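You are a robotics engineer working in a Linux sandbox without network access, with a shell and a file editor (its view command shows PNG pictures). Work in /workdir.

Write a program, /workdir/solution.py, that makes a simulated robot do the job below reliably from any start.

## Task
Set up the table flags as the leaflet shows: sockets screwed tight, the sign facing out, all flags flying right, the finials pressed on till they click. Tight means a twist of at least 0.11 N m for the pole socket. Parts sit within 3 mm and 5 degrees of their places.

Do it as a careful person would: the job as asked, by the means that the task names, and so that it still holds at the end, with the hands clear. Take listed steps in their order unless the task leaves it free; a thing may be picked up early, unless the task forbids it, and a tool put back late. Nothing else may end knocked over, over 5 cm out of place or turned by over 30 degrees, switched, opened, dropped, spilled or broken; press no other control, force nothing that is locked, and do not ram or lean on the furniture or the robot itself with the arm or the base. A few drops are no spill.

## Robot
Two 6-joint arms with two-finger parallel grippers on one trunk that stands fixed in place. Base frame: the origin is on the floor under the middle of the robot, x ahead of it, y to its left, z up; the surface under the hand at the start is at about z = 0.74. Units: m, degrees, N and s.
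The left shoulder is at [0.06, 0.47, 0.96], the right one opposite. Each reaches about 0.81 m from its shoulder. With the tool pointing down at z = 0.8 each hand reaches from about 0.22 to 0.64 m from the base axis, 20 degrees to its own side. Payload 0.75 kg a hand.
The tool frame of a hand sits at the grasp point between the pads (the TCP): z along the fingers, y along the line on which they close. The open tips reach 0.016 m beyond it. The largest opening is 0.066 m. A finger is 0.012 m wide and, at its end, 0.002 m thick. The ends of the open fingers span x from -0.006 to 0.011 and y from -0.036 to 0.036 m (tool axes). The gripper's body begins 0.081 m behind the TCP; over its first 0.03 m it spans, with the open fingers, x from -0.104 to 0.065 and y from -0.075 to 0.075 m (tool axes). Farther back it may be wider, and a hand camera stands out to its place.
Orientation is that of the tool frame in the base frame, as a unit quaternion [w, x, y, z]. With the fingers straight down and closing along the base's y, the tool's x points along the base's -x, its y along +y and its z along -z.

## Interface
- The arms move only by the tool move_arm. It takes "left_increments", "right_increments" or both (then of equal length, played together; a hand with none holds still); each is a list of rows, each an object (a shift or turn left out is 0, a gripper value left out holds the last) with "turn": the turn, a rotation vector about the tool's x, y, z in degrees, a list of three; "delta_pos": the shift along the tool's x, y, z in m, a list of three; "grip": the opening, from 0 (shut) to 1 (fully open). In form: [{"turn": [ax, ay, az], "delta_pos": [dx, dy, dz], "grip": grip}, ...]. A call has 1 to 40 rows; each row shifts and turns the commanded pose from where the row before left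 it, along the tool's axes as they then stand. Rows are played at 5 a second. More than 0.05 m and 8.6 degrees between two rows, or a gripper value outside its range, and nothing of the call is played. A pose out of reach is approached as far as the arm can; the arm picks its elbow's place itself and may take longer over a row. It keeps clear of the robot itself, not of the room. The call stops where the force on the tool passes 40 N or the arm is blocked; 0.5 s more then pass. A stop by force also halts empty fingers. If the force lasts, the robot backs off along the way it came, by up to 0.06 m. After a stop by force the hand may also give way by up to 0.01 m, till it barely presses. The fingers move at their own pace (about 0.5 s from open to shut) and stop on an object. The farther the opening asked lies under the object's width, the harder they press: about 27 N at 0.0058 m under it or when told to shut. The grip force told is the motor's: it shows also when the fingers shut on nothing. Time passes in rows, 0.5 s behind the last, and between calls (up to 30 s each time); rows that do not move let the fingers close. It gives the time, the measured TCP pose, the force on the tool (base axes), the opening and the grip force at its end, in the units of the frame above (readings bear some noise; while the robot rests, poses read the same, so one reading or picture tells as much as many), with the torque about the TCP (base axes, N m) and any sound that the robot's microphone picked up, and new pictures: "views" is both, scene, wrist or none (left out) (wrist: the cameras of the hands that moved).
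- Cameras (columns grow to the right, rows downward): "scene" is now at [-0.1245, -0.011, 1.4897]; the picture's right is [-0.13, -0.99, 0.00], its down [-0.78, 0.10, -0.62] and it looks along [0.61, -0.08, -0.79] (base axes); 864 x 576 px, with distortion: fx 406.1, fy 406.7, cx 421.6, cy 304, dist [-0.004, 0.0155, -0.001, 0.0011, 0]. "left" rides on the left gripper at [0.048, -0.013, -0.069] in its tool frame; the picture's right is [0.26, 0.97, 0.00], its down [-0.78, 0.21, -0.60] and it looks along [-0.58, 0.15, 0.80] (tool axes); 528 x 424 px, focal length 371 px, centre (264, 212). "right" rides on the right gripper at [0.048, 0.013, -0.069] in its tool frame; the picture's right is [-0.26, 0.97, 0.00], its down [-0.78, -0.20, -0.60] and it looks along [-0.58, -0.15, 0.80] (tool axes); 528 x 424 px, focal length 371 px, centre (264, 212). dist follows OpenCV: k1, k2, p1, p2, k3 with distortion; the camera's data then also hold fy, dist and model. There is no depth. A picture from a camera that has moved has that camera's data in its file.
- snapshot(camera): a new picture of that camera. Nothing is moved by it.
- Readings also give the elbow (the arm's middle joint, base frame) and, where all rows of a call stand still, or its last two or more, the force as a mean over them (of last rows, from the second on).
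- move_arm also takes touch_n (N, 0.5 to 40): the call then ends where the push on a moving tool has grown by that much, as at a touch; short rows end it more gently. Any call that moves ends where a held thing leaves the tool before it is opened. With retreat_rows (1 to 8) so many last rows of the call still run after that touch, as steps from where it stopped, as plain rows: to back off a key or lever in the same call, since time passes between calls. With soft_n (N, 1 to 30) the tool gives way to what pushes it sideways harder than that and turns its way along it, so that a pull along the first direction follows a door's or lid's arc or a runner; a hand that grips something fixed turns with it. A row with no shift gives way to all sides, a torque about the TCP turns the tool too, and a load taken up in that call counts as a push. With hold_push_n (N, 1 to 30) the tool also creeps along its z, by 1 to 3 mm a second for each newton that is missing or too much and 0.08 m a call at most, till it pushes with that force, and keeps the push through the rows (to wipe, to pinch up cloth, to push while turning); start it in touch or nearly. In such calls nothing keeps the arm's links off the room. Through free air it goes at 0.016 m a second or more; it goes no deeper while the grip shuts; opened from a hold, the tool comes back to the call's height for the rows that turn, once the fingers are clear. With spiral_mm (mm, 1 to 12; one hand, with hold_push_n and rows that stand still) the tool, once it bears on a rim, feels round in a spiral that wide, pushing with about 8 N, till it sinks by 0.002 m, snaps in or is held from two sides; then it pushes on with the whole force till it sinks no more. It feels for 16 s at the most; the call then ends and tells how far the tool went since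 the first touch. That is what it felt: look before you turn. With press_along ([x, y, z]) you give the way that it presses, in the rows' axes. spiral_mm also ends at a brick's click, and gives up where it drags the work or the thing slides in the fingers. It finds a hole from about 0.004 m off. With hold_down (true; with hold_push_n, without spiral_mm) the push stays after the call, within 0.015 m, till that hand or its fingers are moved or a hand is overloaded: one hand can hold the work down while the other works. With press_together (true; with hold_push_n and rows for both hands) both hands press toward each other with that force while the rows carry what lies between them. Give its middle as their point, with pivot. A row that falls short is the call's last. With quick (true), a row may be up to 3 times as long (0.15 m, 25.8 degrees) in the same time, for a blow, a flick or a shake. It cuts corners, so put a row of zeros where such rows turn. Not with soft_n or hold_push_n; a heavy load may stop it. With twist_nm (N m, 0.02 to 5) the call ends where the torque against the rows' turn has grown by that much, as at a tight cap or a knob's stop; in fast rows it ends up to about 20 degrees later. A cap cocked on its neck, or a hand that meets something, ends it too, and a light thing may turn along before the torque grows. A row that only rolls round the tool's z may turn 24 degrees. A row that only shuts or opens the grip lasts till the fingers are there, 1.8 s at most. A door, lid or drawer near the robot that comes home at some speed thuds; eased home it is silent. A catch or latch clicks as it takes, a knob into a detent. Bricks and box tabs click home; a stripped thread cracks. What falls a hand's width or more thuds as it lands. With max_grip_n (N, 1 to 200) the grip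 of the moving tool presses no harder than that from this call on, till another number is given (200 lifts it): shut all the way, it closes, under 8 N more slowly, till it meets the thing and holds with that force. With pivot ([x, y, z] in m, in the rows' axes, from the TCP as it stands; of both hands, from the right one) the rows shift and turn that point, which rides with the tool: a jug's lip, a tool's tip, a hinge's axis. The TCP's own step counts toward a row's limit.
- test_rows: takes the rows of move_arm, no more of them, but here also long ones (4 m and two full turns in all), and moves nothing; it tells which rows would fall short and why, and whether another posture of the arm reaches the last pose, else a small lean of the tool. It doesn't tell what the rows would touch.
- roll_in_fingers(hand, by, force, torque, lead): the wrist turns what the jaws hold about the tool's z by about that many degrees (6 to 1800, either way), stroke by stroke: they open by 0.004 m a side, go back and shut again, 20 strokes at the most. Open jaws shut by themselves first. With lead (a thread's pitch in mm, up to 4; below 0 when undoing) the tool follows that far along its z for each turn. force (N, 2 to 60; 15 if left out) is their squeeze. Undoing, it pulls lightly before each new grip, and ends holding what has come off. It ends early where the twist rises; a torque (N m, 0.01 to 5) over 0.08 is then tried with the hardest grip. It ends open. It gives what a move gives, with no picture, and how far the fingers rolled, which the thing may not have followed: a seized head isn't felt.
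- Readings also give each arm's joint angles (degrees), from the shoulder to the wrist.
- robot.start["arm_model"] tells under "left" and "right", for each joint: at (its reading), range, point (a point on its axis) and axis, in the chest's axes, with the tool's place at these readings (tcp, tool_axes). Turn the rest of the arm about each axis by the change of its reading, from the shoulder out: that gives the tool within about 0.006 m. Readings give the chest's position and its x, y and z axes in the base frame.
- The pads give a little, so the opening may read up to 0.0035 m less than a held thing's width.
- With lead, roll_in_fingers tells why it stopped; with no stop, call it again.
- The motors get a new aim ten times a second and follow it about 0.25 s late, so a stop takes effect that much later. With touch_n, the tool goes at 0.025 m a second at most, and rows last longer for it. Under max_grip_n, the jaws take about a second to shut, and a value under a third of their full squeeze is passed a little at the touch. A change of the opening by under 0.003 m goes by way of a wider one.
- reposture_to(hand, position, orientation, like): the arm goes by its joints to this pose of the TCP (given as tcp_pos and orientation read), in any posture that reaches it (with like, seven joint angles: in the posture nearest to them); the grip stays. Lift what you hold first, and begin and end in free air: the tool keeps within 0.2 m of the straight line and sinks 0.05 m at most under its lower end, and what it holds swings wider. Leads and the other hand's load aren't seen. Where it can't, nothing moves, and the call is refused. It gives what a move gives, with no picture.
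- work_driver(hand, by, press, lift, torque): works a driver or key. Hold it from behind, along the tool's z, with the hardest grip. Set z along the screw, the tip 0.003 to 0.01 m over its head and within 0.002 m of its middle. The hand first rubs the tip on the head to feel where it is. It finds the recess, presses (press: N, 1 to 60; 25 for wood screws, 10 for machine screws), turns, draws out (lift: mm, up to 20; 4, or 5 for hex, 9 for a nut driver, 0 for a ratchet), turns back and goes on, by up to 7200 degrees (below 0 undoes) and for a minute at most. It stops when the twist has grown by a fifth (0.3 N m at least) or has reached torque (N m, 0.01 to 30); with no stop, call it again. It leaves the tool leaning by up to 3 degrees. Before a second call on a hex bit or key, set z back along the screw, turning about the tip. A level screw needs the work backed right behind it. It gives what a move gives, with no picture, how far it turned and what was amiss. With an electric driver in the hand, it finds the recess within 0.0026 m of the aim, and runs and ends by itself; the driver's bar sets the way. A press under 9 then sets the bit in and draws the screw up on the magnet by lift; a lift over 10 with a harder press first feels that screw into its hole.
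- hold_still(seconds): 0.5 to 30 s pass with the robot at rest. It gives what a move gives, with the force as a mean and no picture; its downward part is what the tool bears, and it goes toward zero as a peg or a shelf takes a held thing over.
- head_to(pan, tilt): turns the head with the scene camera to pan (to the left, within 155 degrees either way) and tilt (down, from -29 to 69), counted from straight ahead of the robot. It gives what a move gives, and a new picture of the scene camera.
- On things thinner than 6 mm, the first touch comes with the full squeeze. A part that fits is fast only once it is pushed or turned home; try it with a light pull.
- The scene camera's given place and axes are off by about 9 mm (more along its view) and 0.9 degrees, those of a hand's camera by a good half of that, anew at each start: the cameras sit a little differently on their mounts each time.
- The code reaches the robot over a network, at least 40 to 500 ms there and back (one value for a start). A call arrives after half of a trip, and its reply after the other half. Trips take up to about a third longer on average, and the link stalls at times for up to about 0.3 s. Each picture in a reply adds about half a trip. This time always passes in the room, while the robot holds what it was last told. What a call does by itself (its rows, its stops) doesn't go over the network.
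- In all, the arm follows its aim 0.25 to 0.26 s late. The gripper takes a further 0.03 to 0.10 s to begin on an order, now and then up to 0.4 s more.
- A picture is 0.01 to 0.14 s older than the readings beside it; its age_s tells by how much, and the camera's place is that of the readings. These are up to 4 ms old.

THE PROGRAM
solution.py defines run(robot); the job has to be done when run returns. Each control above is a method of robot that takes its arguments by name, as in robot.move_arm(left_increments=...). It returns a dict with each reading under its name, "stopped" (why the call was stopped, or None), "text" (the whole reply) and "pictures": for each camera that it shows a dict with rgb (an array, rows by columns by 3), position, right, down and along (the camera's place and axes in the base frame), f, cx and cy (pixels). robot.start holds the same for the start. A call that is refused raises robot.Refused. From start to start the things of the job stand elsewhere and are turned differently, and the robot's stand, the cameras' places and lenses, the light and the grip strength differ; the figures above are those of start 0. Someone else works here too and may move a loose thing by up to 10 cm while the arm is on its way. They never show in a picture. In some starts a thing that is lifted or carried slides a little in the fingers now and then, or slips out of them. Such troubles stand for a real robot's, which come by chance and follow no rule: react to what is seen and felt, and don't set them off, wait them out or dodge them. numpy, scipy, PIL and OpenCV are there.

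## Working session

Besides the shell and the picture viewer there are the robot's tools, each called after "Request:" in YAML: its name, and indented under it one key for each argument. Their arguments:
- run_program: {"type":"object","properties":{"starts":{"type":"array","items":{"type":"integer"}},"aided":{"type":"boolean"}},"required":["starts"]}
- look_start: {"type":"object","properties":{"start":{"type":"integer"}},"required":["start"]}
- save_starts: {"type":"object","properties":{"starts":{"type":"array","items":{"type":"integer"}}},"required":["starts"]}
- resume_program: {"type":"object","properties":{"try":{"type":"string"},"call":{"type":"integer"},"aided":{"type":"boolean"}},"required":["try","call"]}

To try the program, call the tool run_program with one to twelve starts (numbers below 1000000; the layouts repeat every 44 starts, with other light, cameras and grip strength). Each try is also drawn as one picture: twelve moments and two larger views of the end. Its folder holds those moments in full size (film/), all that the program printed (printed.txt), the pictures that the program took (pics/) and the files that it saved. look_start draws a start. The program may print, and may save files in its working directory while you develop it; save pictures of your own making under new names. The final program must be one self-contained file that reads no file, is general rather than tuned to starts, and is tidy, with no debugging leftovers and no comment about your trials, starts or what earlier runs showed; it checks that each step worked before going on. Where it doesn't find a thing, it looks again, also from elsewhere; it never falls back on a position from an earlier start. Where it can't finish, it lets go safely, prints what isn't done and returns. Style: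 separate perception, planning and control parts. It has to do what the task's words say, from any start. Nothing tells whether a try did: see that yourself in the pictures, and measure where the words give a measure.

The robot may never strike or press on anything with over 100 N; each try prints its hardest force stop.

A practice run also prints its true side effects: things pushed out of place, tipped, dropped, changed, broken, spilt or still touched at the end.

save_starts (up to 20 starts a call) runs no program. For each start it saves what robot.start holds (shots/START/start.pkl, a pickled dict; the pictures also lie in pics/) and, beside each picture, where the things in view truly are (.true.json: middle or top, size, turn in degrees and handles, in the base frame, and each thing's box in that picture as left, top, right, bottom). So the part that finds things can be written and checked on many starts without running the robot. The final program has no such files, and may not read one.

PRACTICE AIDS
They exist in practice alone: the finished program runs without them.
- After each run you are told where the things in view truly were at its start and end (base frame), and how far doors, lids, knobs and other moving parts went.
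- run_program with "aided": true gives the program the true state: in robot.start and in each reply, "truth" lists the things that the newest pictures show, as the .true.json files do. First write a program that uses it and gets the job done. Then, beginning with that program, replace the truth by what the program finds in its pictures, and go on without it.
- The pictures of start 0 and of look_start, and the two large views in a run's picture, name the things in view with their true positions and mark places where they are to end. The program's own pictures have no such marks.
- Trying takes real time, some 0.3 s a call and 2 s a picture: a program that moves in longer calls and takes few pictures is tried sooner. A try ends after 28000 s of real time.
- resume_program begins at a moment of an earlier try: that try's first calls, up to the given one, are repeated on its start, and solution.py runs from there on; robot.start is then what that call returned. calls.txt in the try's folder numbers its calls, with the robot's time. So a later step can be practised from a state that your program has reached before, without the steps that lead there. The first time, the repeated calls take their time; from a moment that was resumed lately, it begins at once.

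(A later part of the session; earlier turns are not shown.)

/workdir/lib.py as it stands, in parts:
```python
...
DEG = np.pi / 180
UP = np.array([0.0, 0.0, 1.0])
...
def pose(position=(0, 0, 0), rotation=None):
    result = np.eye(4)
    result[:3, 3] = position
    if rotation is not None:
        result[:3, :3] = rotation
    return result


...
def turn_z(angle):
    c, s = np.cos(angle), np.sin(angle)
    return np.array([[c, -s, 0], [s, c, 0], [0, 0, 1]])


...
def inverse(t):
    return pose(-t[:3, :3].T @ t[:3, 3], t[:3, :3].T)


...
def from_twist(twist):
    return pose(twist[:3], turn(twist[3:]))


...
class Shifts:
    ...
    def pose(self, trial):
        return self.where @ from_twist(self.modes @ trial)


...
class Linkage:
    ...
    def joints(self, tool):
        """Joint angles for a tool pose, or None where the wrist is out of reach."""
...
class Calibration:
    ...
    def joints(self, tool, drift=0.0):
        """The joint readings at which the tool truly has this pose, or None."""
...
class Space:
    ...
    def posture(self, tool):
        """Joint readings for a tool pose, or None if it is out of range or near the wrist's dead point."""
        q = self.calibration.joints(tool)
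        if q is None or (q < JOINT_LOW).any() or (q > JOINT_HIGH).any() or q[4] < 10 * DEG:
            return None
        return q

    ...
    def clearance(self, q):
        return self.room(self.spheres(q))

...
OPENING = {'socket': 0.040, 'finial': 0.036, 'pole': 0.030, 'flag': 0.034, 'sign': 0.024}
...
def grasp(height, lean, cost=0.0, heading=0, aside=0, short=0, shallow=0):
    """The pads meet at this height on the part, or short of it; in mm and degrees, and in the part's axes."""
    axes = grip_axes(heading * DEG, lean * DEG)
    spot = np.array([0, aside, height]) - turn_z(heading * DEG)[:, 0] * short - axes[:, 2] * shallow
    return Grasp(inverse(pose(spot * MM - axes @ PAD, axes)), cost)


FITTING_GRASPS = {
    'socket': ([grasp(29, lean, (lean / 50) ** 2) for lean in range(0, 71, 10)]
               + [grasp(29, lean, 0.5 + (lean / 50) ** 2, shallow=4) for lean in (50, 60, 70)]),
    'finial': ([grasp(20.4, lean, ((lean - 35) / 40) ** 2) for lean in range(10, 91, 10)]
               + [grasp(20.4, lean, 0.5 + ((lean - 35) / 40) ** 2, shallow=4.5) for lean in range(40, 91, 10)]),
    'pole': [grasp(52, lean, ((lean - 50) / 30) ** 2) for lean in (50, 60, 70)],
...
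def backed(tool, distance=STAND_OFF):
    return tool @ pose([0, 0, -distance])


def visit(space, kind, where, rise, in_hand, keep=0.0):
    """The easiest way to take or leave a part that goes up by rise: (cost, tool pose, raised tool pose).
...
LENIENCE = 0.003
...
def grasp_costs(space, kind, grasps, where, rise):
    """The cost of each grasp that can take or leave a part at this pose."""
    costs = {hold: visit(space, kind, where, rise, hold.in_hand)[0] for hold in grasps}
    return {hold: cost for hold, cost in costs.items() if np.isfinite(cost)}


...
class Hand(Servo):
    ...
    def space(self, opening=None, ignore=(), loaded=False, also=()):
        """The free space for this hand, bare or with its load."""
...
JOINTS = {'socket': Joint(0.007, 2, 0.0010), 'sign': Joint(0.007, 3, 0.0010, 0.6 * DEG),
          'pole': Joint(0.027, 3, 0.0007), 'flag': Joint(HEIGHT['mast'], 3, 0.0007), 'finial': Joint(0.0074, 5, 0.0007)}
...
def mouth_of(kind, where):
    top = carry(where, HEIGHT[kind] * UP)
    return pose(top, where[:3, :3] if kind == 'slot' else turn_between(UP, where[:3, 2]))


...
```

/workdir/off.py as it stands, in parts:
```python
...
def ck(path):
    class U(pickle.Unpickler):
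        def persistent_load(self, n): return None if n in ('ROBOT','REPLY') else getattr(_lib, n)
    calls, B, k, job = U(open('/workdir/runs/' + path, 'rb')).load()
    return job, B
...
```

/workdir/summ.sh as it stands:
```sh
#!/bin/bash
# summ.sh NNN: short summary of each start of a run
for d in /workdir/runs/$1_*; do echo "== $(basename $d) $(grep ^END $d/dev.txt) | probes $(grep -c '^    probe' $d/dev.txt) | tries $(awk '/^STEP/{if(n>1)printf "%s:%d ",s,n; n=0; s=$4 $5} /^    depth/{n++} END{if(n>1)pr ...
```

```bash
cd /workdir; ./summ.sh 035; for d in runs/035_*; do echo "== $d"; awk '/^END /{p=1} p' $d/dev.txt | grep -E "^FLAGS|flag yaw|SETBACK|^END" | tr '\n' ' ' | sed 's/ *flag yaw//g; s/FLAGS/\n  FLAGS/g' | cut -c1-220; echo; done
```

```text
== 035_start100 END 1090 1786.6
END2 1149 1879.1 | probes 1 | tries  | yaw 2.8 -1.2 -0.8 0.7 -1.2 -0.8 0.9 7.8 -0.8 0.5 0.2 -0.8 
== 035_start106 END 1008 1541.3
END2 1069 1628.6 | probes 1 | tries  | yaw -1.5 -1.7 -1.3 -1.3 7.3 -1.5 -1.5 0.6 -1.6 
== 035_start112 END 1241 1911.2
END2 1298 1997.0 | probes 2 | tries  | yaw 2.5 -3.7 3.0 -0.4 -0.3 -2.3 -0.3 8.9 -2.0 -0.3 -0.5 -2.0 
== 035_start115 END 1195 2035.4
END2 1255 2135.7 | probes 1 | tries  | yaw -2.1 4.7 -1.3 -2.2 2.9 -1.6 -2.3 -0.6 -1.7 -2.2 8.8 -1.8 -2.4 -0.0 -1.8 
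== 035_start120 END 1062 1891.3
END2 1118 1977.1 | probes 1 | tries  | yaw -1.3 0.3 -0.8 -1.4 9.2 -0.7 -1.4 0.3 -0.7 
== 035_start121 END 1238 2164.2
END2 1296 2264.3 | probes 2 | tries  | yaw 2.5 4.3 -0.1 0.6 -1.2 -0.1 0.7 6.5 0.1 0.9 -0.0 0.0 
== 035_start123 END 1031 1850.6
END2 1082 1934.8 | probes 7 | tries  | yaw -0.7 -0.7 0.9 -0.6 7.6 1.0 -0.4 0.6 1.0 
== 035_start126 END 1024 1761.0
END2 1080 1854.1 | probes 1 | tries  | yaw -1.2 -0.2 -2.2 -1.3 8.2 -2.4 -1.3 0.2 -2.3 
== 035_start130 END 1448 2473.4
END2 1503 2568.9 | probes 1 | tries middleflag:2  | yaw -1.8 -1.2 3.8 -1.7 -1.5 -1.1 -2.0 7.7 -1.1 -1.9 -0.1 -1.1 
== 035_start88 END 1150 1800.6
END2 1204 1871.4 | probes 6 | tries middlepole:3  | yaw 0.6 0.8 -1.5 0.5 10.0 -1.6 0.8 0.4 -1.6 
== 035_start90 END 1078 1940.7
END2 1137 2045.7 | probes 1 | tries  | yaw -3.0 -1.2 -0.3 0.0 -1.1 -0.3 0.2 7.8 -0.3 -0.2 -0.2 -0.1 
== 035_start98 END 1014 1720.2
END2 1075 1819.9 | probes 1 | tries  | yaw -2.8 0.8 0.4 -1.2 0.8 0.4 -1.5 7.9 0.4 -1.7 -0.1 0.4 
== runs/035_start100
END 1090 1786.6 
  FLAGS [('teal f', -90.0, 2), ('orange', -91.0, 2), ('purple', -89.0, 2)] 
  FLAGS [('teal f', -90.0, 2), ('orange', -82.0, 2), ('purple', -89.0, 2)] 0.9 7.8 -0.8 0.5 0.2 -0.8 
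  FLAGS [('teal f', -90.0, 2), ('orange', -89.0, 2), ('purple', -89.0, 3)] END2 1149 1879.1 

== runs/035_start106
END 1008 1541.3 
  FLAGS [('teal f', -92.0, 3), ('orange', -92.0, 3), ('purple', -91.0, 3)] 
  FLAGS [('teal f', -92.0, 3), ('orange', -83.0, 3), ('purple', -91.0, 3)] -1.3 7.3 -1.5 -1.5 0.6 -1.6 
  FLAGS [('teal f', -92.0, 3), ('orange', -90.0, 3), ('purple', -91.0, 3)] END2 1069 1628.6 

== runs/035_start112
END 1241 1911.2 
  FLAGS [('teal f', -94.0, 3), ('orange', -92.0, 3), ('purple', -92.0, 3)] 
  FLAGS [('teal f', -94.0, 3), ('orange', -83.0, 2), ('purple', -92.0, 3)] -0.3 8.9 -2.0 -0.3 -0.5 -2.0 
  FLAGS [('teal f', -93.0, 3), ('orange', -92.0, 3), ('purple', -92.0, 3)] END2 1298 1997.0 

== runs/035_start115
END 1195 2035.4 
  FLAGS [('teal f', -91.0, 2), ('orange', -91.0, 2), ('purple', -92.0, 3)] 
  FLAGS [('teal f', -91.0, 3), ('orange', -81.0, 2), ('purple', -92.0, 3)] -2.2 8.8 -1.8 -2.4 -0.0 -1.8 
  FLAGS [('teal f', -91.0, 3), ('orange', -90.0, 3), ('purple', -92.0, 3)] END2 1255 2135.7 

== runs/035_start120
END 1062 1891.3 
  FLAGS [('teal f', -91.0, 2), ('orange', -90.0, 3), ('purple', -92.0, 3)] 
  FLAGS [('teal f', -91.0, 2), ('orange', -81.0, 2), ('purple', -92.0, 3)] -1.4 9.2 -0.7 -1.4 0.3 -0.7 
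  FLAGS [('teal f', -91.0, 2), ('orange', -90.0, 3), ('purple', -92.0, 3)] END2 1118 1977.1 

== runs/035_start121
END 1238 2164.2 
  FLAGS [('teal f', -91.0, 3), ('orange', -92.0, 3), ('purple', -90.0, 3)] 
  FLAGS [('teal f', -91.0, 3), ('orange', -84.0, 3), ('purple', -90.0, 3)] 0.7 6.5 0.1 0.9 -0.0 0.0 
  FLAGS [('teal f', -91.0, 3), ('orange', -91.0, 3), ('purple', -90.0, 3)] END2 1296 2264.3 

== runs/035_start123
END 1031 1850.6 
  FLAGS [('teal f', -90.0, 3), ('orange', -91.0, 3), ('purple', -90.0, 3)] 
  FLAGS [('teal f', -89.0, 3), ('orange', -83.0, 3), ('purple', -90.0, 3)] -0.6 7.6 1.0 -0.4 0.6 1.0 
  FLAGS [('teal f', -89.0, 3), ('orange', -90.0, 3), ('purple', -90.0, 3)] END2 1082 1934.8 

== runs/035_start126
END 1024 1761.0 
  FLAGS [('teal f', -92.0, 2), ('orange', -91.0, 3), ('purple', -92.0, 3)] 
  FLAGS [('teal f', -92.0, 2), ('orange', -82.0, 3), ('purple', -92.0, 3)] -1.3 8.2 -2.4 -1.3 0.2 -2.3 
  FLAGS [('teal f', -92.0, 2), ('orange', -90.0, 2), ('purple', -92.0, 3)] END2 1080 1854.1 

== runs/035_start130
END 1448 2473.4 
  FLAGS [('teal f', -90.0, 3), ('orange', -91.0, 2), ('purple', -91.0, 2)] 
  FLAGS [('teal f', -90.0, 3), ('orange', -82.0, 2), ('purple', -91.0, 2)] -2.0 7.7 -1.1 -1.9 -0.1 -1.1 
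  FLAGS [('teal f', -90.0, 3), ('orange', -90.0, 2), ('purple', -91.0, 2)] END2 1503 2568.9 

== runs/035_start88
END 1150 1800.6 
  FLAGS [('teal f', -92.0, 3), ('orange', -89.0, 3), ('purple', -89.0, 3)] 
  FLAGS [('teal f', -92.0, 3), ('orange', -80.0, 3), ('purple', -89.0, 3)] 0.5 10.0 -1.6 0.8 0.4 -1.6 
  FLAGS [('teal f', -92.0, 3), ('orange', -90.0, 3), ('purple', -89.0, 3)] END2 1204 1871.4 

== runs/035_start90
END 1078 1940.7 
  FLAGS [('teal f', -90.0, 3), ('orange', -91.0, 3), ('purple', -90.0, 3)] 
  FLAGS [('teal f', -90.0, 3), ('orange', -82.0, 3), ('purple', -90.0, 3)] 0.2 7.8 -0.3 -0.2 -0.2 -0.1 
  FLAGS [('teal f', -90.0, 3), ('orange', -90.0, 3), ('purple', -90.0, 3)] END2 1137 2045.7 

== runs/035_start98
END 1014 1720.2 
  FLAGS [('teal f', -90.0, 2), ('orange', -89.0, 3), ('purple', -91.0, 3)] 
  FLAGS [('teal f', -90.0, 2), ('orange', -82.0, 3), ('purple', -91.0, 3)] -1.5 7.9 0.4 -1.7 -0.1 0.4 
  FLAGS [('teal f', -90.0, 2), ('orange', -90.0, 3), ('purple', -91.0, 3)] END2 1075 1819.9 
```

```bash
cd /workdir && awk '/STEP putting the middle flag/{p=1} /STEP putting the left flag/{p=0} p' runs/035_start130/dev.txt | grep -v sink | cut -c1-190 | head -70
```

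```text
STEP putting the middle flag on 943 1597.9
stock fl3 fl3 fi2 fi4 fi5 plinth []
plan flag 7.3 right [-292.8  -21.7  860. ]
r look 146 c951 sup 0.62/174 inn [1.  1.1 0.2] 0.2
    find flag 0.71/268 moved [-1.   0.9  0.4] c [ 100.  -317.9  784.3] tilt 0.5 T [ 100 -317  784] -90 0
r look 147 c953 sup 0.59/176 inn [ 0.3  0.1 -0.3] 0.1
    find flag 0.78/297 moved [ 0.1 -0.4  0. ] c [  99.9 -318.3  784.3] tilt 0.7 T [ 100 -317  784] -90 0
    opening 0.5 26.5
r look 148 c961 sup 0.00/0 inn [-0.1 -0.1 -0.4] 0.0 held 0.99/119 pad [ -0.  -81.   59.9] c [  98.  -319.   819.1] tilt 0.2 T [  98 -318  819] -91 0
plan flag 6.4 right [-292.8  -21.7  860. ]
r look 149 c965 sup 0.00/0 inn [ 0.   0.2 -0. ] 0.0 held 0.99/118 pad [ -0.  -81.   59.9] c [-274.8  -70.4  895.3] tilt 0.2 T [-277  -74  897] -70 1
l look 150 c969 sup 0.88/225 inn [ 0.2 -0.1  0.2] 0.1
    find flag 0.95/256 moved [-0.1  0.4 -1.5] c [-275.1  -70.   894. ] tilt 0.3 T [-278  -75  898] -70 1
l look 151 c971 sup 0.87/182 inn [-0.3 -0.1  0.3] 0.1
    find flag 0.92/305 moved [-0.3  0.  -0.1] c [-275.5  -70.   893.9] tilt 0.3 T [-278  -75  898] -70 1
    opening 13.2 25.9
l look 152 c978 sup 0.87/165 inn [-0.6  0.  -0.1] 0.1 held 0.90/220 pad [-0.3  0.8 22.5] c [-276.6  -68.9  895.2] tilt 0.2 T [-278  -75  898] -69 1
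plan flag 30.4 left [-292.8  -21.7  860. ]
l look 153 c983 sup 0.87/174 inn [0.  0.2 0. ] 0.0 held 0.89/224 pad [ 0.2  0.3 22.2] c [-275.4  -70.3  894.2] tilt 0.4 T [-276  -76  897] -70 1
r look 154 c986 sup 0.00/0 inn [0.  0.1 0.2] 0.0
    find flag 0.83/245 moved [ 3.4 -2.   2.4] c [-272.7  -72.5  896.6] tilt 0.1 T [-275  -76  898] -69 1
r look 155 c988 sup 0.00/0 inn [-0.2  0.4  0.6] 0.0
    find flag 0.82/283 moved [0.1 0.  0.1] c [-272.5  -72.4  896.8] tilt 0.1 T [-275  -76  898] -69 1
    opening 0.5 25.6
r look 156 c994 sup 0.00/0 inn [0.3 0.2 1.3] 0.3 held 0.99/120 pad [ -0.  -80.3  58.2] c [-273.1  -72.6  895.4] tilt 0.2 T [-276  -76  897] -69 1
plan flag 6.4 right [-292.8  -21.7  860. ]
r look 157 c1000 sup 0.00/0 inn [-0.   0.1  0. ] 0.0 held 0.99/120 pad [ -0.  -80.3  58.2] c [-274.2  -71.1  893.5] tilt 0.1 T [-277  -74  895] -69 0
l look 158 c1004 sup 0.86/223 inn [ 0.6 -0.2 -0.2] 0.1
    find flag 0.94/263 moved [ 0.   1.6 -1. ] c [-274.4  -69.5  892.6] tilt 0.4 T [-278  -74  896] -69 0
l look 159 c1006 sup 0.86/176 inn [-0.2 -0.3  0.2] 0.1
    find flag 0.93/309 moved [-0.5 -0.  -0.1] c [-275.   -69.5  892.5] tilt 0.4 T [-278  -74  896] -69 0
    opening 13.5 26.1
l look 160 c1011 sup 0.87/172 inn [-0.4 -0.2  0.3] 0.1 held 0.90/217 pad [-0.3  0.7 21.6] c [-275.6  -68.7  893.2] tilt 0.2 T [-277  -75  896] -68 0
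plan flag 30.4 left [-292.8  -21.7  860. ]
l look 161 c1016 sup 0.89/180 inn [-0.1  0.3  0.2] 0.1 held 0.90/221 pad [ 0.2  0.3 21.5] c [-277.3  -71.8  894. ] tilt 0.4 T [-278  -78  897] -70 1
r look 162 c1019 sup 0.00/0 inn [0.1 0.1 0.2] 0.0
    find flag 0.83/243 moved [ 3.4 -1.7  2. ] c [-274.4  -73.8  895.7] tilt 0.8 T [-277  -77  898] -70 0
r look 163 c1021 sup 0.00/0 inn [-0.  -0.   0.3] 0.0
    find flag 0.82/282 moved [0.1 0.5 0.9] c [-274.2  -73.3  896.5] tilt 0.9 T [-277  -77  898] -70 0
    opening 0.4 26.5
r look 164 c1027 sup 0.00/0 inn [ 0.1 -0.2 -0.1] 0.0 held 0.99/121 pad [ -0.  -80.2  57.5] c [-274.3  -73.5  896.6] tilt 0.8 T [-277  -77  898] -70 0
plan flag 6.4 right [-292.8  -21.7  860. ]
r look 165 c1033 sup 0.00/0 inn [-0.1 -0.  -0.1] 0.0 held 0.99/121 pad [ -0.  -80.2  57.5] c [-275.1  -71.   893.5] tilt 0.1 T [-278  -75  895] -69 1
l look 166 c1037 sup 0.86/221 inn [0.3 0.1 0.2] 0.1
    find flag 0.96/268 moved [ 0.8  1.8 -2.3] c [-274.6  -69.   891.7] tilt 0.8 T [-278  -74  896] -69 0
l look 167 c1039 sup 0.86/180 inn [-0.2 -0.2  0.2] 0.1
    find flag 0.92/306 moved [-0.2 -0.1  0.2] c [-274.7  -69.1  892. ] tilt 0.8 T [-278  -74  896] -69 0
    opening 12.9 26.0
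l look 168 c1045 sup 0.89/168 inn [-0.7 -0.2  0.1] 0.1 held 0.90/210 pad [-0.3  0.7 22.2] c [-275.5  -68.1  892.8] tilt 0.7 T [-277  -74  896] -68 1
plan flag 30.4 left [-292.8  -21.7  860. ]
l look 169 c1050 sup 0.88/180 inn [-0.1  0.2 -0. ] 0.1 held 0.93/214 pad [-0.1  0.6 22.2] c [-274.7  -71.3  894.4] tilt 0.1 T [-276  -78  897] -70 0
r look 170 c1053 sup 0.00/0 inn [0.  0.1 0.2] 0.0
    find flag 0.83/247 moved [ 2.8 -2.   2.2] c [-272.6  -73.6  896.5] tilt 0.6 T [-275  -77  898] -70 0
r look 171 c1055 sup 0.00/0 inn [-0.1  0.2  0.4] 0.0
    find flag 0.82/280 moved [-0.   0.2  0.5] c [-272.5  -73.3  897. ] tilt 0.6 T [-275  -77  898] -70 0
    opening 0.8 25.9
r look 172 c1060 sup 0.00/0 inn [0.2 0.7 1.1] 0.2 held 0.99/122 pad [ -0.  -79.5  57.3] c [-272.5  -73.4  895.8] tilt 0.5 T [-275  -76  897] -70 0
SETBACK the flag could not be passed on
STEP putting the middle flag on 1064 1813.5
plan flag 7.2 right [-232.8   98.3  860. ]
r look 173 c1067 sup 0.00/0 inn [-0.1 -0.1 -0.1] 0.0 held 0.98/121 pad [ -0.  -79.5  57.3] c [-218.7   51.3  893.2] tilt 0.2 T [-223   48  895] -70 1
l look 174 c1071 sup 0.79/221 inn [ 0.2 -0.1 -0.2] 0.2
    find flag 0.95/268 moved [ 1.6  2.6 -1.9] c [-217.6   53.8  891.4] tilt 0.4 T [-222   49  895] -70 0
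l look 175 c1073 sup 0.84/244 inn [ 0.1 -0.1  0.3] 0.2
    find flag 0.92/305 moved [-0.   0.2  0.1] c [-217.5   53.9  891.4] tilt 0.2 T [-222   49  895] -70 0
    opening 13.2 25.6
l look 176 c1079 sup 0.86/273 inn [-0.5 -0.8  0. ] 0.1 held 0.88/226 pad [-0.3  0.8 23.7] c [-218.4   54.4  892.3] tilt 0.2 T [-220   49  895] -69 0
plan flag 0.0 left False
l look 177 c1085 sup 0.00/0 inn [ 0.1 -0.1 -0. ] 0.1 held 0.87/230 pad [ 0.   0.5 23.8] c [  75.7  -52.1 1014.6] tilt 0.2 T [  76  -54 1014] -89 0
l look 178 c1088 sup 0.00/0 inn [ 0.7 -0.5  0.6] 0.1 held 0.87/230 pad [ 0.1  0.5 23.8] c [  75.5  -52.6 1013.7] tilt 0.2 T [  75  -54 1013] -89 0
```

View /workdir/runs/035_start130/film.png

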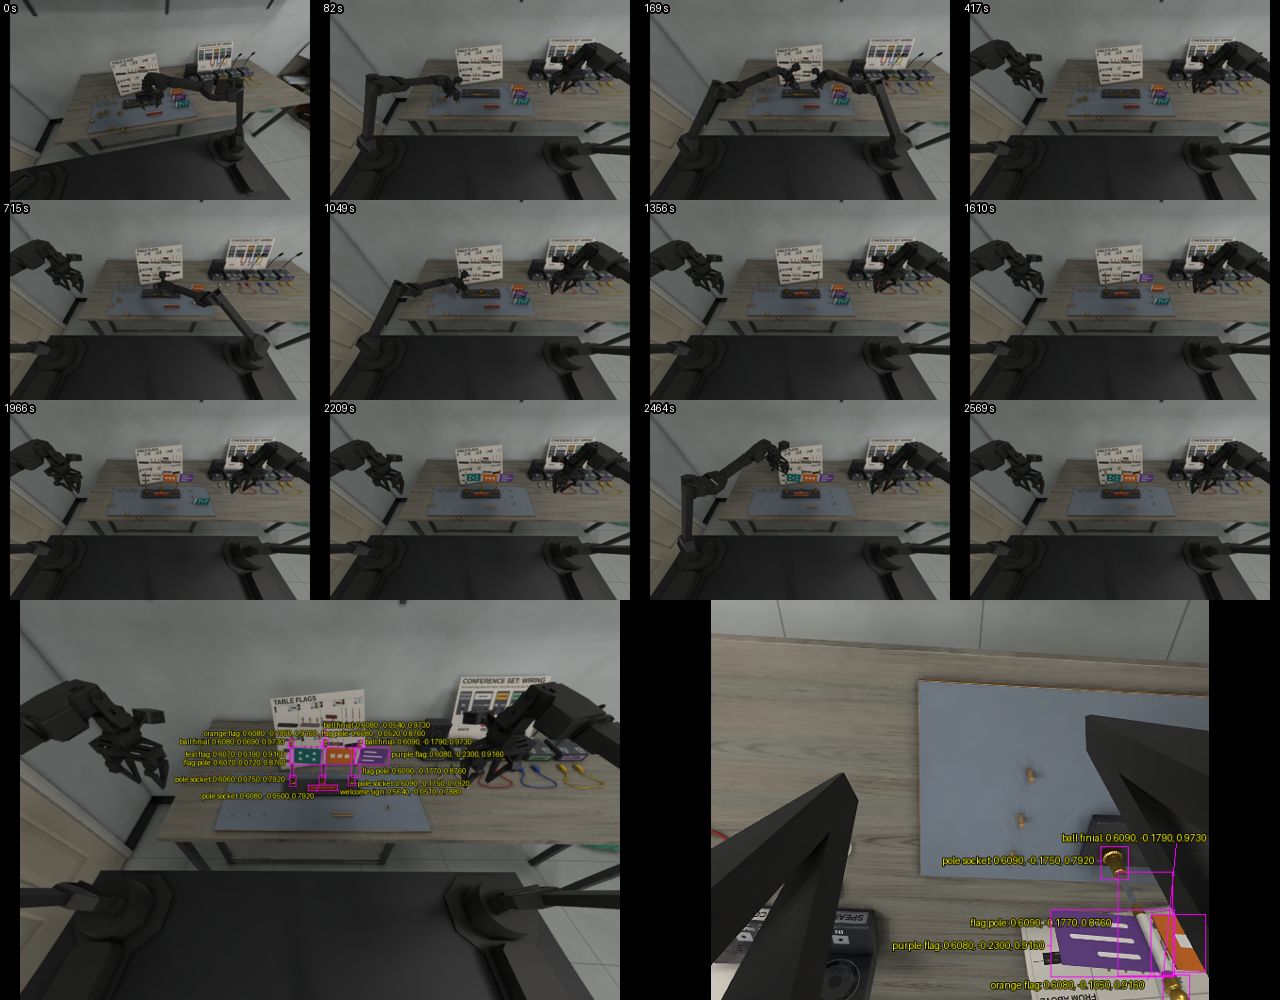

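```bash
cd /workdir && cat dev/p3_planning.py; ls runs/035_start130/ck_*
```

```text
# ======================================================================================
# Planning
# ======================================================================================

JOINT_LOW = np.array([-170, -95, 20, -165, -100, -168]) * DEG
JOINT_HIGH = np.array([170, 67, 165, 165, 120, 168]) * DEG
JOINT_SAG = np.array([0, 1.08, 0.51, 0.45, 0.4, 0]) * DEG
JOINT_SLACK = np.array([0.26, 0, 0, 0.06, 0.06, 0.3]) * DEG
JOINT_LOADED_SLACK = np.array([0, 0.70, 0.39, 0, 0, 0]) * DEG
JOINT_STIFFNESS = np.array([50, 265, 227, 10, 37, 10.0])
ROBOT_DECK = np.array([(-1, -1, 0), (0.19, 1, 0.835)])
UPPER_ARM, FOREARM, HAND_LENGTH = np.array([0.0596, 0, 0.3]), 0.3, 0.1997


def grip_axes(heading, lean):
    """Tool axes for fingers that close level and lean from straight down toward the heading."""
    return turn_z(heading) @ turn_y(-lean) @ np.diag([-1.0, 1.0, -1.0])


class Linkage:
    """The nominal kinematics of one arm in the robot's base frame."""

    def __init__(self, side):
        self.sign = -1 if side == 'left' else 1
        self.shoulder = np.array([0.06, -0.47 * self.sign, 0.96])

    def chain(self, q):
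        """The tool's pose, a point on each joint's axis, and these axes."""
        waist = turn_z(self.sign * q[0])
        fore = waist @ turn_y(q[1] + q[2])
        rolled = fore @ turn_z(self.sign * q[3])
        tool = rolled @ turn_y(q[4]) @ turn_z(self.sign * q[5])
        elbow = self.shoulder + waist @ turn_y(q[1]) @ UPPER_ARM
        wrist = elbow + FOREARM * fore[:, 2]
        points = np.array([self.shoulder, self.shoulder, elbow, wrist, wrist, wrist])
        axes = np.array([self.sign * UP, waist[:, 1], waist[:, 1], self.sign * fore[:, 2], rolled[:, 1],
                         self.sign * tool[:, 2]])
        return pose(wrist + HAND_LENGTH * tool[:, 2], tool), points, axes

    def tool(self, q):
        return self.chain(q)[0]

    def jacobian(self, q, point=(0, 0, 0)):
        """The shift of a point on the tool and the tool's turn, in base axes, for each joint's turn."""
        tool, points, axes = self.chain(q)
        return np.r_[np.cross(axes, carry(tool, point) - points).T, axes.T]

    def levers(self, q):
        """Roughly, how hard the arm's weight turns each joint."""
        tool, points, axes = self.chain(q)
        middle = points[3] + 0.1 * tool[:3, 2]
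        return np.cross(middle - points, -UP)[:, None].dot(axes.T)[np.arange(6), 0, np.arange(6)] / [1, .5, .3, .1, .1, 1]

    def joints(self, tool):
        """Joint angles for a tool pose, or None where the wrist is out of reach."""
        wrist = tool[:3, 3] - HAND_LENGTH * tool[:3, 2] - self.shoulder
        upper, crook = np.linalg.norm(UPPER_ARM), np.arctan2(UPPER_ARM[0], UPPER_ARM[2])
        cosine = (wrist @ wrist - upper ** 2 - FOREARM ** 2) / (2 * upper * FOREARM)
        if abs(cosine) > 1:
            return None
        bend, waist = np.arccos(cosine), np.arctan2(wrist[1], wrist[0])
        rise = (np.arctan2(np.hypot(wrist[0], wrist[1]), wrist[2])
                - np.arctan2(FOREARM * np.sin(bend), upper + FOREARM * cosine))
        rest = (turn_z(waist) @ turn_y(rise + bend)).T @ tool[:3, :3]
        return np.array([self.sign * waist, rise - crook, bend + crook, self.sign * np.arctan2(rest[1, 2], rest[0, 2]),
                         np.arccos(np.clip(rest[2, 2], -1, 1)), self.sign * np.arctan2(rest[2, 1], -rest[2, 0])])


class Calibration:
    """Learns from the hand's pictures where the tool truly is for given joint readings.

    A Kalman filter over the base's place, the joints' zeros, their sag and play, and a
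    remainder that holds only near the posture of the last picture.
    """
    BASE, ZERO, SAG, PLAY, REST = (slice(k, k + 6) for k in range(0, 30, 6))
    REST_SPREAD = spread(1.0, 0.35)
    PICTURE_SPREAD = spread(0.35, 0.15)

    def __init__(self, linkage, base):
        self.linkage, self.base = linkage, base
        self.state = np.zeros(30)
        deviations = np.r_[[0.010] * 3, [0.006, 0.006, 0.012], np.array([1.2, 1.2, 1.5, 2.5, 2.5, 2.5]) * DEG,
                           np.array([0, 0.5, 0.5, 0.5, 0.5, 0]) * DEG, np.array([0.1, 0.1, 0.1, 0.3, 0.3, 0.3]) * DEG]
        self.covariance = np.diag(np.r_[deviations ** 2, np.diag(self.REST_SPREAD)])
        self.anchor = np.zeros(6)

    def _nearness(self, q):
        return np.exp(-0.5 * np.sum(((q - self.anchor) / ([0.3] * 3 + [0.7] * 3)) ** 2))

    def _bend(self, state, q, drift):
        return state[self.ZERO] + state[self.SAG] * self.linkage.levers(q) + state[self.PLAY] * drift

    def true_tool(self, q, drift, state=None):
        state = self.state if state is None else state
        return (from_twist(state[self.BASE]) @ self.base @ self.linkage.tool(q + self._bend(state, q, drift))
                @ from_twist(state[self.REST] * self._nearness(q)))

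    def joints(self, tool, drift=0.0):
        """The joint readings at which the tool truly has this pose, or None."""
        goal = inverse(from_twist(self.state[self.BASE]) @ self.base) @ tool
        q = self.linkage.joints(goal)
        for _ in range(2):
            if q is None:
                return None
            true = self.linkage.joints(goal @ from_twist(-self.state[self.REST] * self._nearness(q)))
            q = None if true is None else true - self._bend(self.state, q, drift)
        return q

    def predict(self, q, drift):
        """Moves the remainder to this posture; gives the tool's pose and its covariance."""
        fade = np.ones(30)
        fade[self.REST] = self._nearness(q)
        self.state *= fade
        self.covariance *= np.outer(fade, fade)
        self.covariance[self.REST, self.REST] += (1 - fade[-1] ** 2) * self.REST_SPREAD
        self.anchor = q
        tool = self.true_tool(q, drift)
        self.effect = np.array([to_twist(inverse(tool) @ self.true_tool(q, drift, self.state + 1e-5 * axis))
                                for axis in np.eye(30)]).T / 1e-5
        return tool, self.effect @ self.covariance @ self.effect.T + self.PICTURE_SPREAD

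    def loosen(self):
        """Allows for the plinth having crept, since all places are reckoned from it."""
        self.covariance[self.BASE, self.BASE] += spread(np.array([2.0, 2.0, 0]), np.array([0, 0, 0.5]))

    def correct(self, error, before, after):
        """Takes in that a picture moved the predicted pose by error and shrank its covariance."""
        gain = self.covariance @ self.effect.T @ np.linalg.inv(before)
        self.state += gain @ error
        self.covariance -= gain @ (before - after) @ gain.T


def between(start, goal, count):
    """Poses on the straight way from start to goal, without the start."""
    swing = Rotation.from_matrix(goal[:3, :3] @ start[:3, :3].T).as_rotvec()
    return [pose(start[:3, 3] + share * (goal[:3, 3] - start[:3, 3]), turn(share * swing) @ start[:3, :3])
            for share in np.arange(1, count + 1) / count]


def gap(a, b):
    """Distance and angle between two poses."""
    twist = to_twist(inverse(a) @ b)
    return np.linalg.norm(twist[:3]), np.linalg.norm(twist[3:])


def hand_beads(opening):
    finger = FINGER_BEADS + [0, opening / 2, 0, 0]
    return np.r_[finger, finger * [1, -1, 1, 1], BODY_BEADS]


def strain(q):
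    """Grows near the arm's full stretch, the wrist's dead point and the joints' ends."""
    beyond = np.array([(55 * DEG - q[2]) / 20, (30 * DEG - q[4]) / 15, (q[4] - 95 * DEG) / 20, (abs(q[3]) - 90 * DEG) / 50,
                       (abs(q[5]) - 120 * DEG) / 35, (q[2] - 145 * DEG) / 15, (34 * DEG - q[2]) / 6]) / DEG
    return np.sum(np.maximum(beyond, 0) ** 2) + 0.05 * (q[3] ** 2 + q[5] ** 2)


def crowding(clearance):
    return np.inf if clearance < 0.001 else 3 * max(0, 1 - clearance / 0.012) ** 2


class Space:
    """Tells which postures and ways are free for one arm, with its hand and load as given.

    Whim adds chance to the costs, so that a step that has failed is tried in another way.
    """
    chance = np.random.default_rng(0)

    def __init__(self, calibration, moving, obstacles, whim=0.0):
        self.calibration, self.moving, self.obstacles, self.whim = calibration, moving, obstacles, whim
        self.boxes = np.r_[FURNITURE, [ROBOT_DECK + calibration.base[:3, 3]]]

    def posture(self, tool):
        """Joint readings for a tool pose, or None if it is out of range or near the wrist's dead point."""
        q = self.calibration.joints(tool)
        if q is None or (q < JOINT_LOW).any() or (q > JOINT_HIGH).any() or q[4] < 10 * DEG:
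            return None
        return q

    def spheres(self, q):
        tool = self.calibration.true_tool(q, 0.0)
        nominal, joints, _ = self.calibration.linkage.chain(q)
        elbow, wrist = carry(tool @ inverse(nominal), joints[2:4])
        return np.r_[carry_beads(tool, self.moving), np.c_[np.linspace(wrist, elbow, 7), np.full(7, 0.035)]]

    def clearance(self, q):
        return self.room(self.spheres(q))

    def room(self, spheres):
        centres, radii = spheres[:, :3], spheres[:, 3:]
        beyond = np.maximum(self.boxes[:, 0] - centres[:, None], centres[:, None] - self.boxes[:, 1])
        to_boxes = np.linalg.norm(np.maximum(beyond, 0), axis=-1) + np.minimum(beyond.max(-1), 0)
        to_beads = cdist(centres, self.obstacles[:, :3]) - self.obstacles[:, 3]
        return min((to_boxes - radii).min(), (to_beads - radii).min())

    def easiest(self, choices, dislike=lambda run: 0.0, keep=0.0):
        """Of several runs of tool poses, the one with the most ease and room beyond keep: (cost, run)."""
        rated = []
        for run in choices:
            postures = list(takewhile(lambda q: q is not None, map(self.posture, run)))
            if len(postures) == len(run):
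                cost = max(map(strain, postures)) + dislike(run) + self.whim * self.chance.random()
                rated.append((cost, postures, run))
        best = np.inf, None
        for cost, postures, run in sorted(rated, key=lambda entry: entry[0]):
            if cost < best[0]:
                cost += crowding(min(map(self.clearance, postures)) - keep)
                best = min(best, (cost, run), key=lambda entry: entry[0])
        return best

    def steps(self, start, goal, length, angle):
        """Evenly spaced postures from start to goal, without the start."""
        linkage = self.calibration.linkage
        sweep = [linkage.tool(q) for q in np.linspace(start, goal, 7)]
        shift, swing = 6 * np.max([gap(a, b) for a, b in zip(sweep, sweep[1:])], axis=0)
        count = int(max(shift / length, swing / angle, np.abs(goal - start).max() / (1.5 * angle))) + 1
        return list(np.linspace(start, goal, count + 1)[1:])

    def route(self, start, goal, margin=0.02):
        """Postures to pass on the way from start to goal, the goal included, or None."""
        ends = [(self.calibration.true_tool(q, 0.0), self.clearance(q)) for q in (start, goal)]
        known = {}

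        def free(a, b):
            key = (a.tobytes(), b.tobytes())
            if key not in known:
                known[key] = all(self.clearance(q) > needed(q) for q in self.steps(a, b, 0.012, 5 * DEG))
            return known[key]

        def needed(q):
            place = self.calibration.true_tool(q, 0.0)[:3, 3]
            return min([margin] + [0.7 * room - 0.001 + 0.1 * np.linalg.norm(place - tool[:3, 3]) for tool, room in ends])

        def lifted(tool):
            back = unit((carry(self.calibration.base, self.calibration.linkage.shoulder) - tool[:3, 3]) * [1, 1, 0])
            offsets = [rise * UP + pull * back for rise in (0, 0.05, 0.1, 0.17, 0.25) for pull in (0, 0.07, 0.15)]
            postures = [self.posture(shifted(tool, offset)) for offset in offsets[1:]]
            return [[]] + [[q] for q in postures if q is not None]

        ways = [[start] + a + b + [goal] for a in lifted(ends[0][0]) for b in lifted(ends[1][0])]
        for way in sorted(ways, key=lambda way: len(way) * 0.1 + np.abs(np.diff(way, axis=0))[:, :3].sum()):
            if all(free(a, b) for a, b in zip(way, way[1:])):
                return way[1:]
        return None
runs/035_start130/ck_10_843.pkl
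runs/035_start130/ck_11_893.pkl
runs/035_start130/ck_12_943.pkl
runs/035_start130/ck_13_1156.pkl
runs/035_start130/ck_14_1231.pkl
runs/035_start130/ck_15_1297.pkl
runs/035_start130/ck_16_1368.pkl
runs/035_start130/ck_17_1405.pkl
runs/035_start130/ck_1_40.pkl
runs/035_start130/ck_2_105.pkl
runs/035_start130/ck_3_233.pkl
runs/035_start130/ck_4_301.pkl
runs/035_start130/ck_5_466.pkl
runs/035_start130/ck_6_505.pkl
runs/035_start130/ck_7_673.pkl
runs/035_start130/ck_8_723.pkl
runs/035_start130/ck_9_794.pkl
```

```bash
cd /workdir && cat > t.py <<'EOF'
from off import *
import lib
job, B = ck('035_start130/ck_12_943.pkl')
L, R = job.hands
pole = job.fitted['pole', 1]
seat = mouth_of('pole', pole.pose) @ pose(-JOINTS['flag'].depth * UP); rise = JOINTS['flag'].rise
part = [p for p in job.parts if p.colour == 'orange'][0]
for h in (L, R):
    sp = h.space(OPENING['flag'], ignore=[part, h.other])
    for g in FITTING_GRASPS['flag']:
        c, tool, raised = visit(sp, 'flag', seat, rise, g.in_hand)
        if np.isfinite(c):
            P = inverse(g.in_hand); z = P[:3, 2]
            qs = [sp.posture(t) for t in (tool, backed(tool), raised)]
            print(h.side, 'lean %.0f head %.0f' % (np.arccos(-z[2]) / DEG, np.arctan2(z[1], z[0]) / DEG), 'cost %.2f + %.2f' % (c, g.cost), [round(sp.clearance(q) * 1000, 1) for q in qs], [np.round(q[[2, 4]] / DEG) for q in qs])
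            for d in ([0,0,.001,0,0,0],[0,0,-.001,0,0,0],[0,0,0,0,0,2*DEG],[0,0,0,0,0,-2*DEG],[0,0,0,DEG,0,0],[0,0,0,-DEG,0,0],[0,0,0,0,DEG,0],[0,0,0,0,-DEG,0]):
                print('   %.1f' % visit(sp, 'flag', seat, rise, g.in_hand @ from_twist(np.array(d)), -LENIENCE)[0], end='')
            print()
EOF
python3 t.py
```

```text
left lean 60 head -50 cost 3.31 + 0.69 [np.float64(4.1), np.float64(2.6), np.float64(28.8)] [array([47., 17.]), array([65., 12.]), array([35., 33.])]
   2.4   2.2   3.5   2.1   2.6   2.0   2.2   2.6
```

```bash
cd /workdir && cat > t.py <<'EOF'
from off import *
import lib
job, B = ck('035_start130/ck_12_943.pkl')
L, R = job.hands
pole = job.fitted['pole', 1]
seat = mouth_of('pole', pole.pose) @ pose(-JOINTS['flag'].depth * UP); rise = JOINTS['flag'].rise
part = [p for p in job.parts if p.colour == 'orange'][0]
sp = L.space(OPENING['flag'], ignore=[part, R])
for lean in (50, 55, 57.5, 60, 62.5, 65, 70):
    out = []
    for off in (25, 30, 35, 37, 40, 43, 46, 50):
        g = grasp(23, lean, 0, -90 + off, short=3)
        tool = seat @ inverse(g.in_hand)
        c = visit(sp, 'flag', seat, rise, g.in_hand, -LENIENCE)[0]
        qs = [L.calibration.joints(t) for t in (tool, backed(tool))]
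        out.append('%5.1f(%s,q%s)' % (c, *(('%.0f' % (min(map(sp.clearance, qs)) * 1000), '%.0f' % (qs[1][4] / DEG)) if qs[0] is not None else ('-', '-'))))
    print(lean, ' '.join(out))
for h in (L, R):
  sp = h.space(OPENING['flag'], ignore=[part, h.other])
  for yaw in (-30, -20, -10, 0, 10, 20, 30):
    s = seat @ pose(rotation=turn_z(yaw * DEG))
    c = grasp_costs(sp, 'flag', FITTING_GRASPS['flag'], s, rise)
    print(h.side, yaw, len(c), sorted(round(v + g.cost, 1) for g, v in c.items())[:5])
EOF
python3 t.py
```

```text
50   inf(-,q-)   inf(-,q-)   inf(3,q34)   inf(5,q33)   inf(8,q31)   inf(11,q30)   inf(11,q30)   inf(11,q31)
55   inf(-5,q35)   inf(-8,q29)   inf(-4,q24)   inf(-1,q23)   inf(4,q21)   inf(8,q20)   inf(9,q20)   inf(11,q20)
57.5   inf(-10,q31)   inf(-12,q25)   inf(-6,q20)   inf(-3,q18)   4.0(3,q16)   2.8(6,q15)   2.5(8,q14)   2.8(11,q16)
60   inf(-15,q29)   inf(-16,q23)   inf(-8,q17)   inf(-4,q15)   2.3(3,q12)   2.1(5,q10)   inf(7,q10)   1.6(11,q11)
62.5   inf(-17,q27)   inf(-17,q21)   inf(-7,q14)   inf(-3,q12)   inf(3,q8)   inf(4,q6)   inf(6,q5)   inf(11,q7)
65   inf(-16,q26)   inf(-15,q19)   inf(-5,q13)   4.1(-1,q10)   inf(2,q6)   inf(3,q2)   inf(6,q0)   inf(10,q4)
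70   inf(-13,q26)   inf(-10,q20)   4.0(-2,q14)   inf(-1,q12)   inf(-0,q9)   inf(2,q7)   inf(5,q6)   inf(10,q8)
left -30 0 []
left -20 0 []
left -10 0 []
left 0 1 [np.float64(4.0)]
left 10 2 [np.float64(2.4), np.float64(3.7)]
left 20 3 [np.float64(1.9), np.float64(1.9), np.float64(2.7)]
left 30 4 [np.float64(1.5), np.float64(1.9), np.float64(2.2), np.float64(2.3)]
right -30 0 []
right -20 0 []
right -10 0 []
right 0 0 []
right 10 0 []
right 20 0 []
right 30 0 []
```

```bash
cd /workdir && for s in 88 90 106 100 112 115 121 126 123 98 130 120; do f=runs/035_start$s/dev.txt; echo -n "$s snaps $(grep -c 'heard.*snap' $f) | "; awk '/^STEP/{if(l!="")printf "%s ; ",l; l=""} /^stroke/{match($0,/\(.\[[^]]*\] -?[0-9]+/); l=substr($0,RSTART+2,RLENGTH-2)} END{print ""}' $f; done; grep '^stroke' runs/035_start112/dev.txt | tail -9 | cut -c1-170
```

```text
88 snaps 3 | [  73 -126  792] 5 ; [ 74   0 792] 173 ; [ 73 125 792] -159 ; 
90 snaps 3 | [  74 -125  792] -41 ; [ 75   0 792] -3 ; [ 74 125 792] 169 ; 
106 snaps 3 | [  73 -125  792] -179 ; [ 74   1 792] -179 ; [ 73 126 792] -169 ; 
100 snaps 3 | [  74 -125  792] -17 ; [ 74   0 792] -152 ; [ 72 125 792] 34 ; 
112 snaps 3 | [  69 -127  792] -169 ; [ 72  -2 792] -115 ; [ 75 123 792] -64 ; 
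115 snaps 3 | [  74 -125  792] 47 ; [ 73  -1 792] 131 ; [ 72 125 792] 25 ; 
121 snaps 3 | [  72 -125  792] 8 ; [ 72  -2 792] -51 ; [ 73 123 792] -80 ; 
126 snaps 3 | [  73 -125  792] 21 ; [ 73   0 792] 115 ; [ 73 126 792] -15 ; 
123 snaps 3 | [  72 -125  792] -101 ; [ 72  -1 792] 152 ; [ 72 125 792] 88 ; 
98 snaps 3 | [  74 -126  792] 124 ; [ 74  -1 792] -22 ; [ 74 124 792] 81 ; 
130 snaps 3 | [  72 -126  792] 116 ; [ 73  -1 792] -113 ; [ 68 124 792] -67 ; 
120 snaps 3 | [  73 -126  792] 79 ; [ 72  -2 792] -159 ; [ 73 124 792] -127 ; 
stroke [ 39.8 -34.9] total 900.0 0.1 False 17.9 [-0.2  0.2  0.1] 0.09 ('[ 75 123 793] 120 0', (array([58., -1.]), -91.0))
stroke [ 39.9 -34.8] total 974.8 0.1 False 17.8 [-0.  0.  1.] 0.1 ('[ 75 123 792] 45 0', (array([58., -1.]), -91.0))
stroke [ 32.7 -32.7] total 1040.1 0.1 False 18.1 [-0.6  0.5  0.2] 0.09 ('[ 75 123 792] -22 0', (array([58., -1.]), -91.0))
stroke [ 15.9 -15.8] total 1071.9 0.15 False 26.2 [-0.4 -0.2  0.9] 0.24 ('[ 75 123 792] -54 0', (array([58., -1.]), -91.0))
stroke [15.8  4.8] total 1082.8 0.15 True 26.6 [-0.2 -0.3  0.5] -0.08 ('[ 75 123 792] -65 0', (array([58., -1.]), -91.0))
stroke [15.8 10.9] total 1087.7 0.15 True 26.5 [-1.3  0.4 -2.1] -0.26 ('[ 75 123 792] -65 0', (array([58., -1.]), -91.0))
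stroke [15.9 11.5] total 1092.2 0.15 True 26.6 [-0.9  0.4  0.3] -0.17 ('[ 75 123 792] -64 0', (array([58., -1.]), -91.0))
stroke [16.3 11.3] total 1097.3 0.15 True 26.5 [ 0.1 -0.3  0.9] -0.25 ('[ 75 123 792] -64 0', (array([58., -1.]), -91.0))
stroke [15.8 11.6] total 1101.4 0.15 True 26.2 [ 0.2 -0.3  0.7] -0.27 ('[ 75 123 792] -64 0', (array([58., -1.]), -91.0))
```

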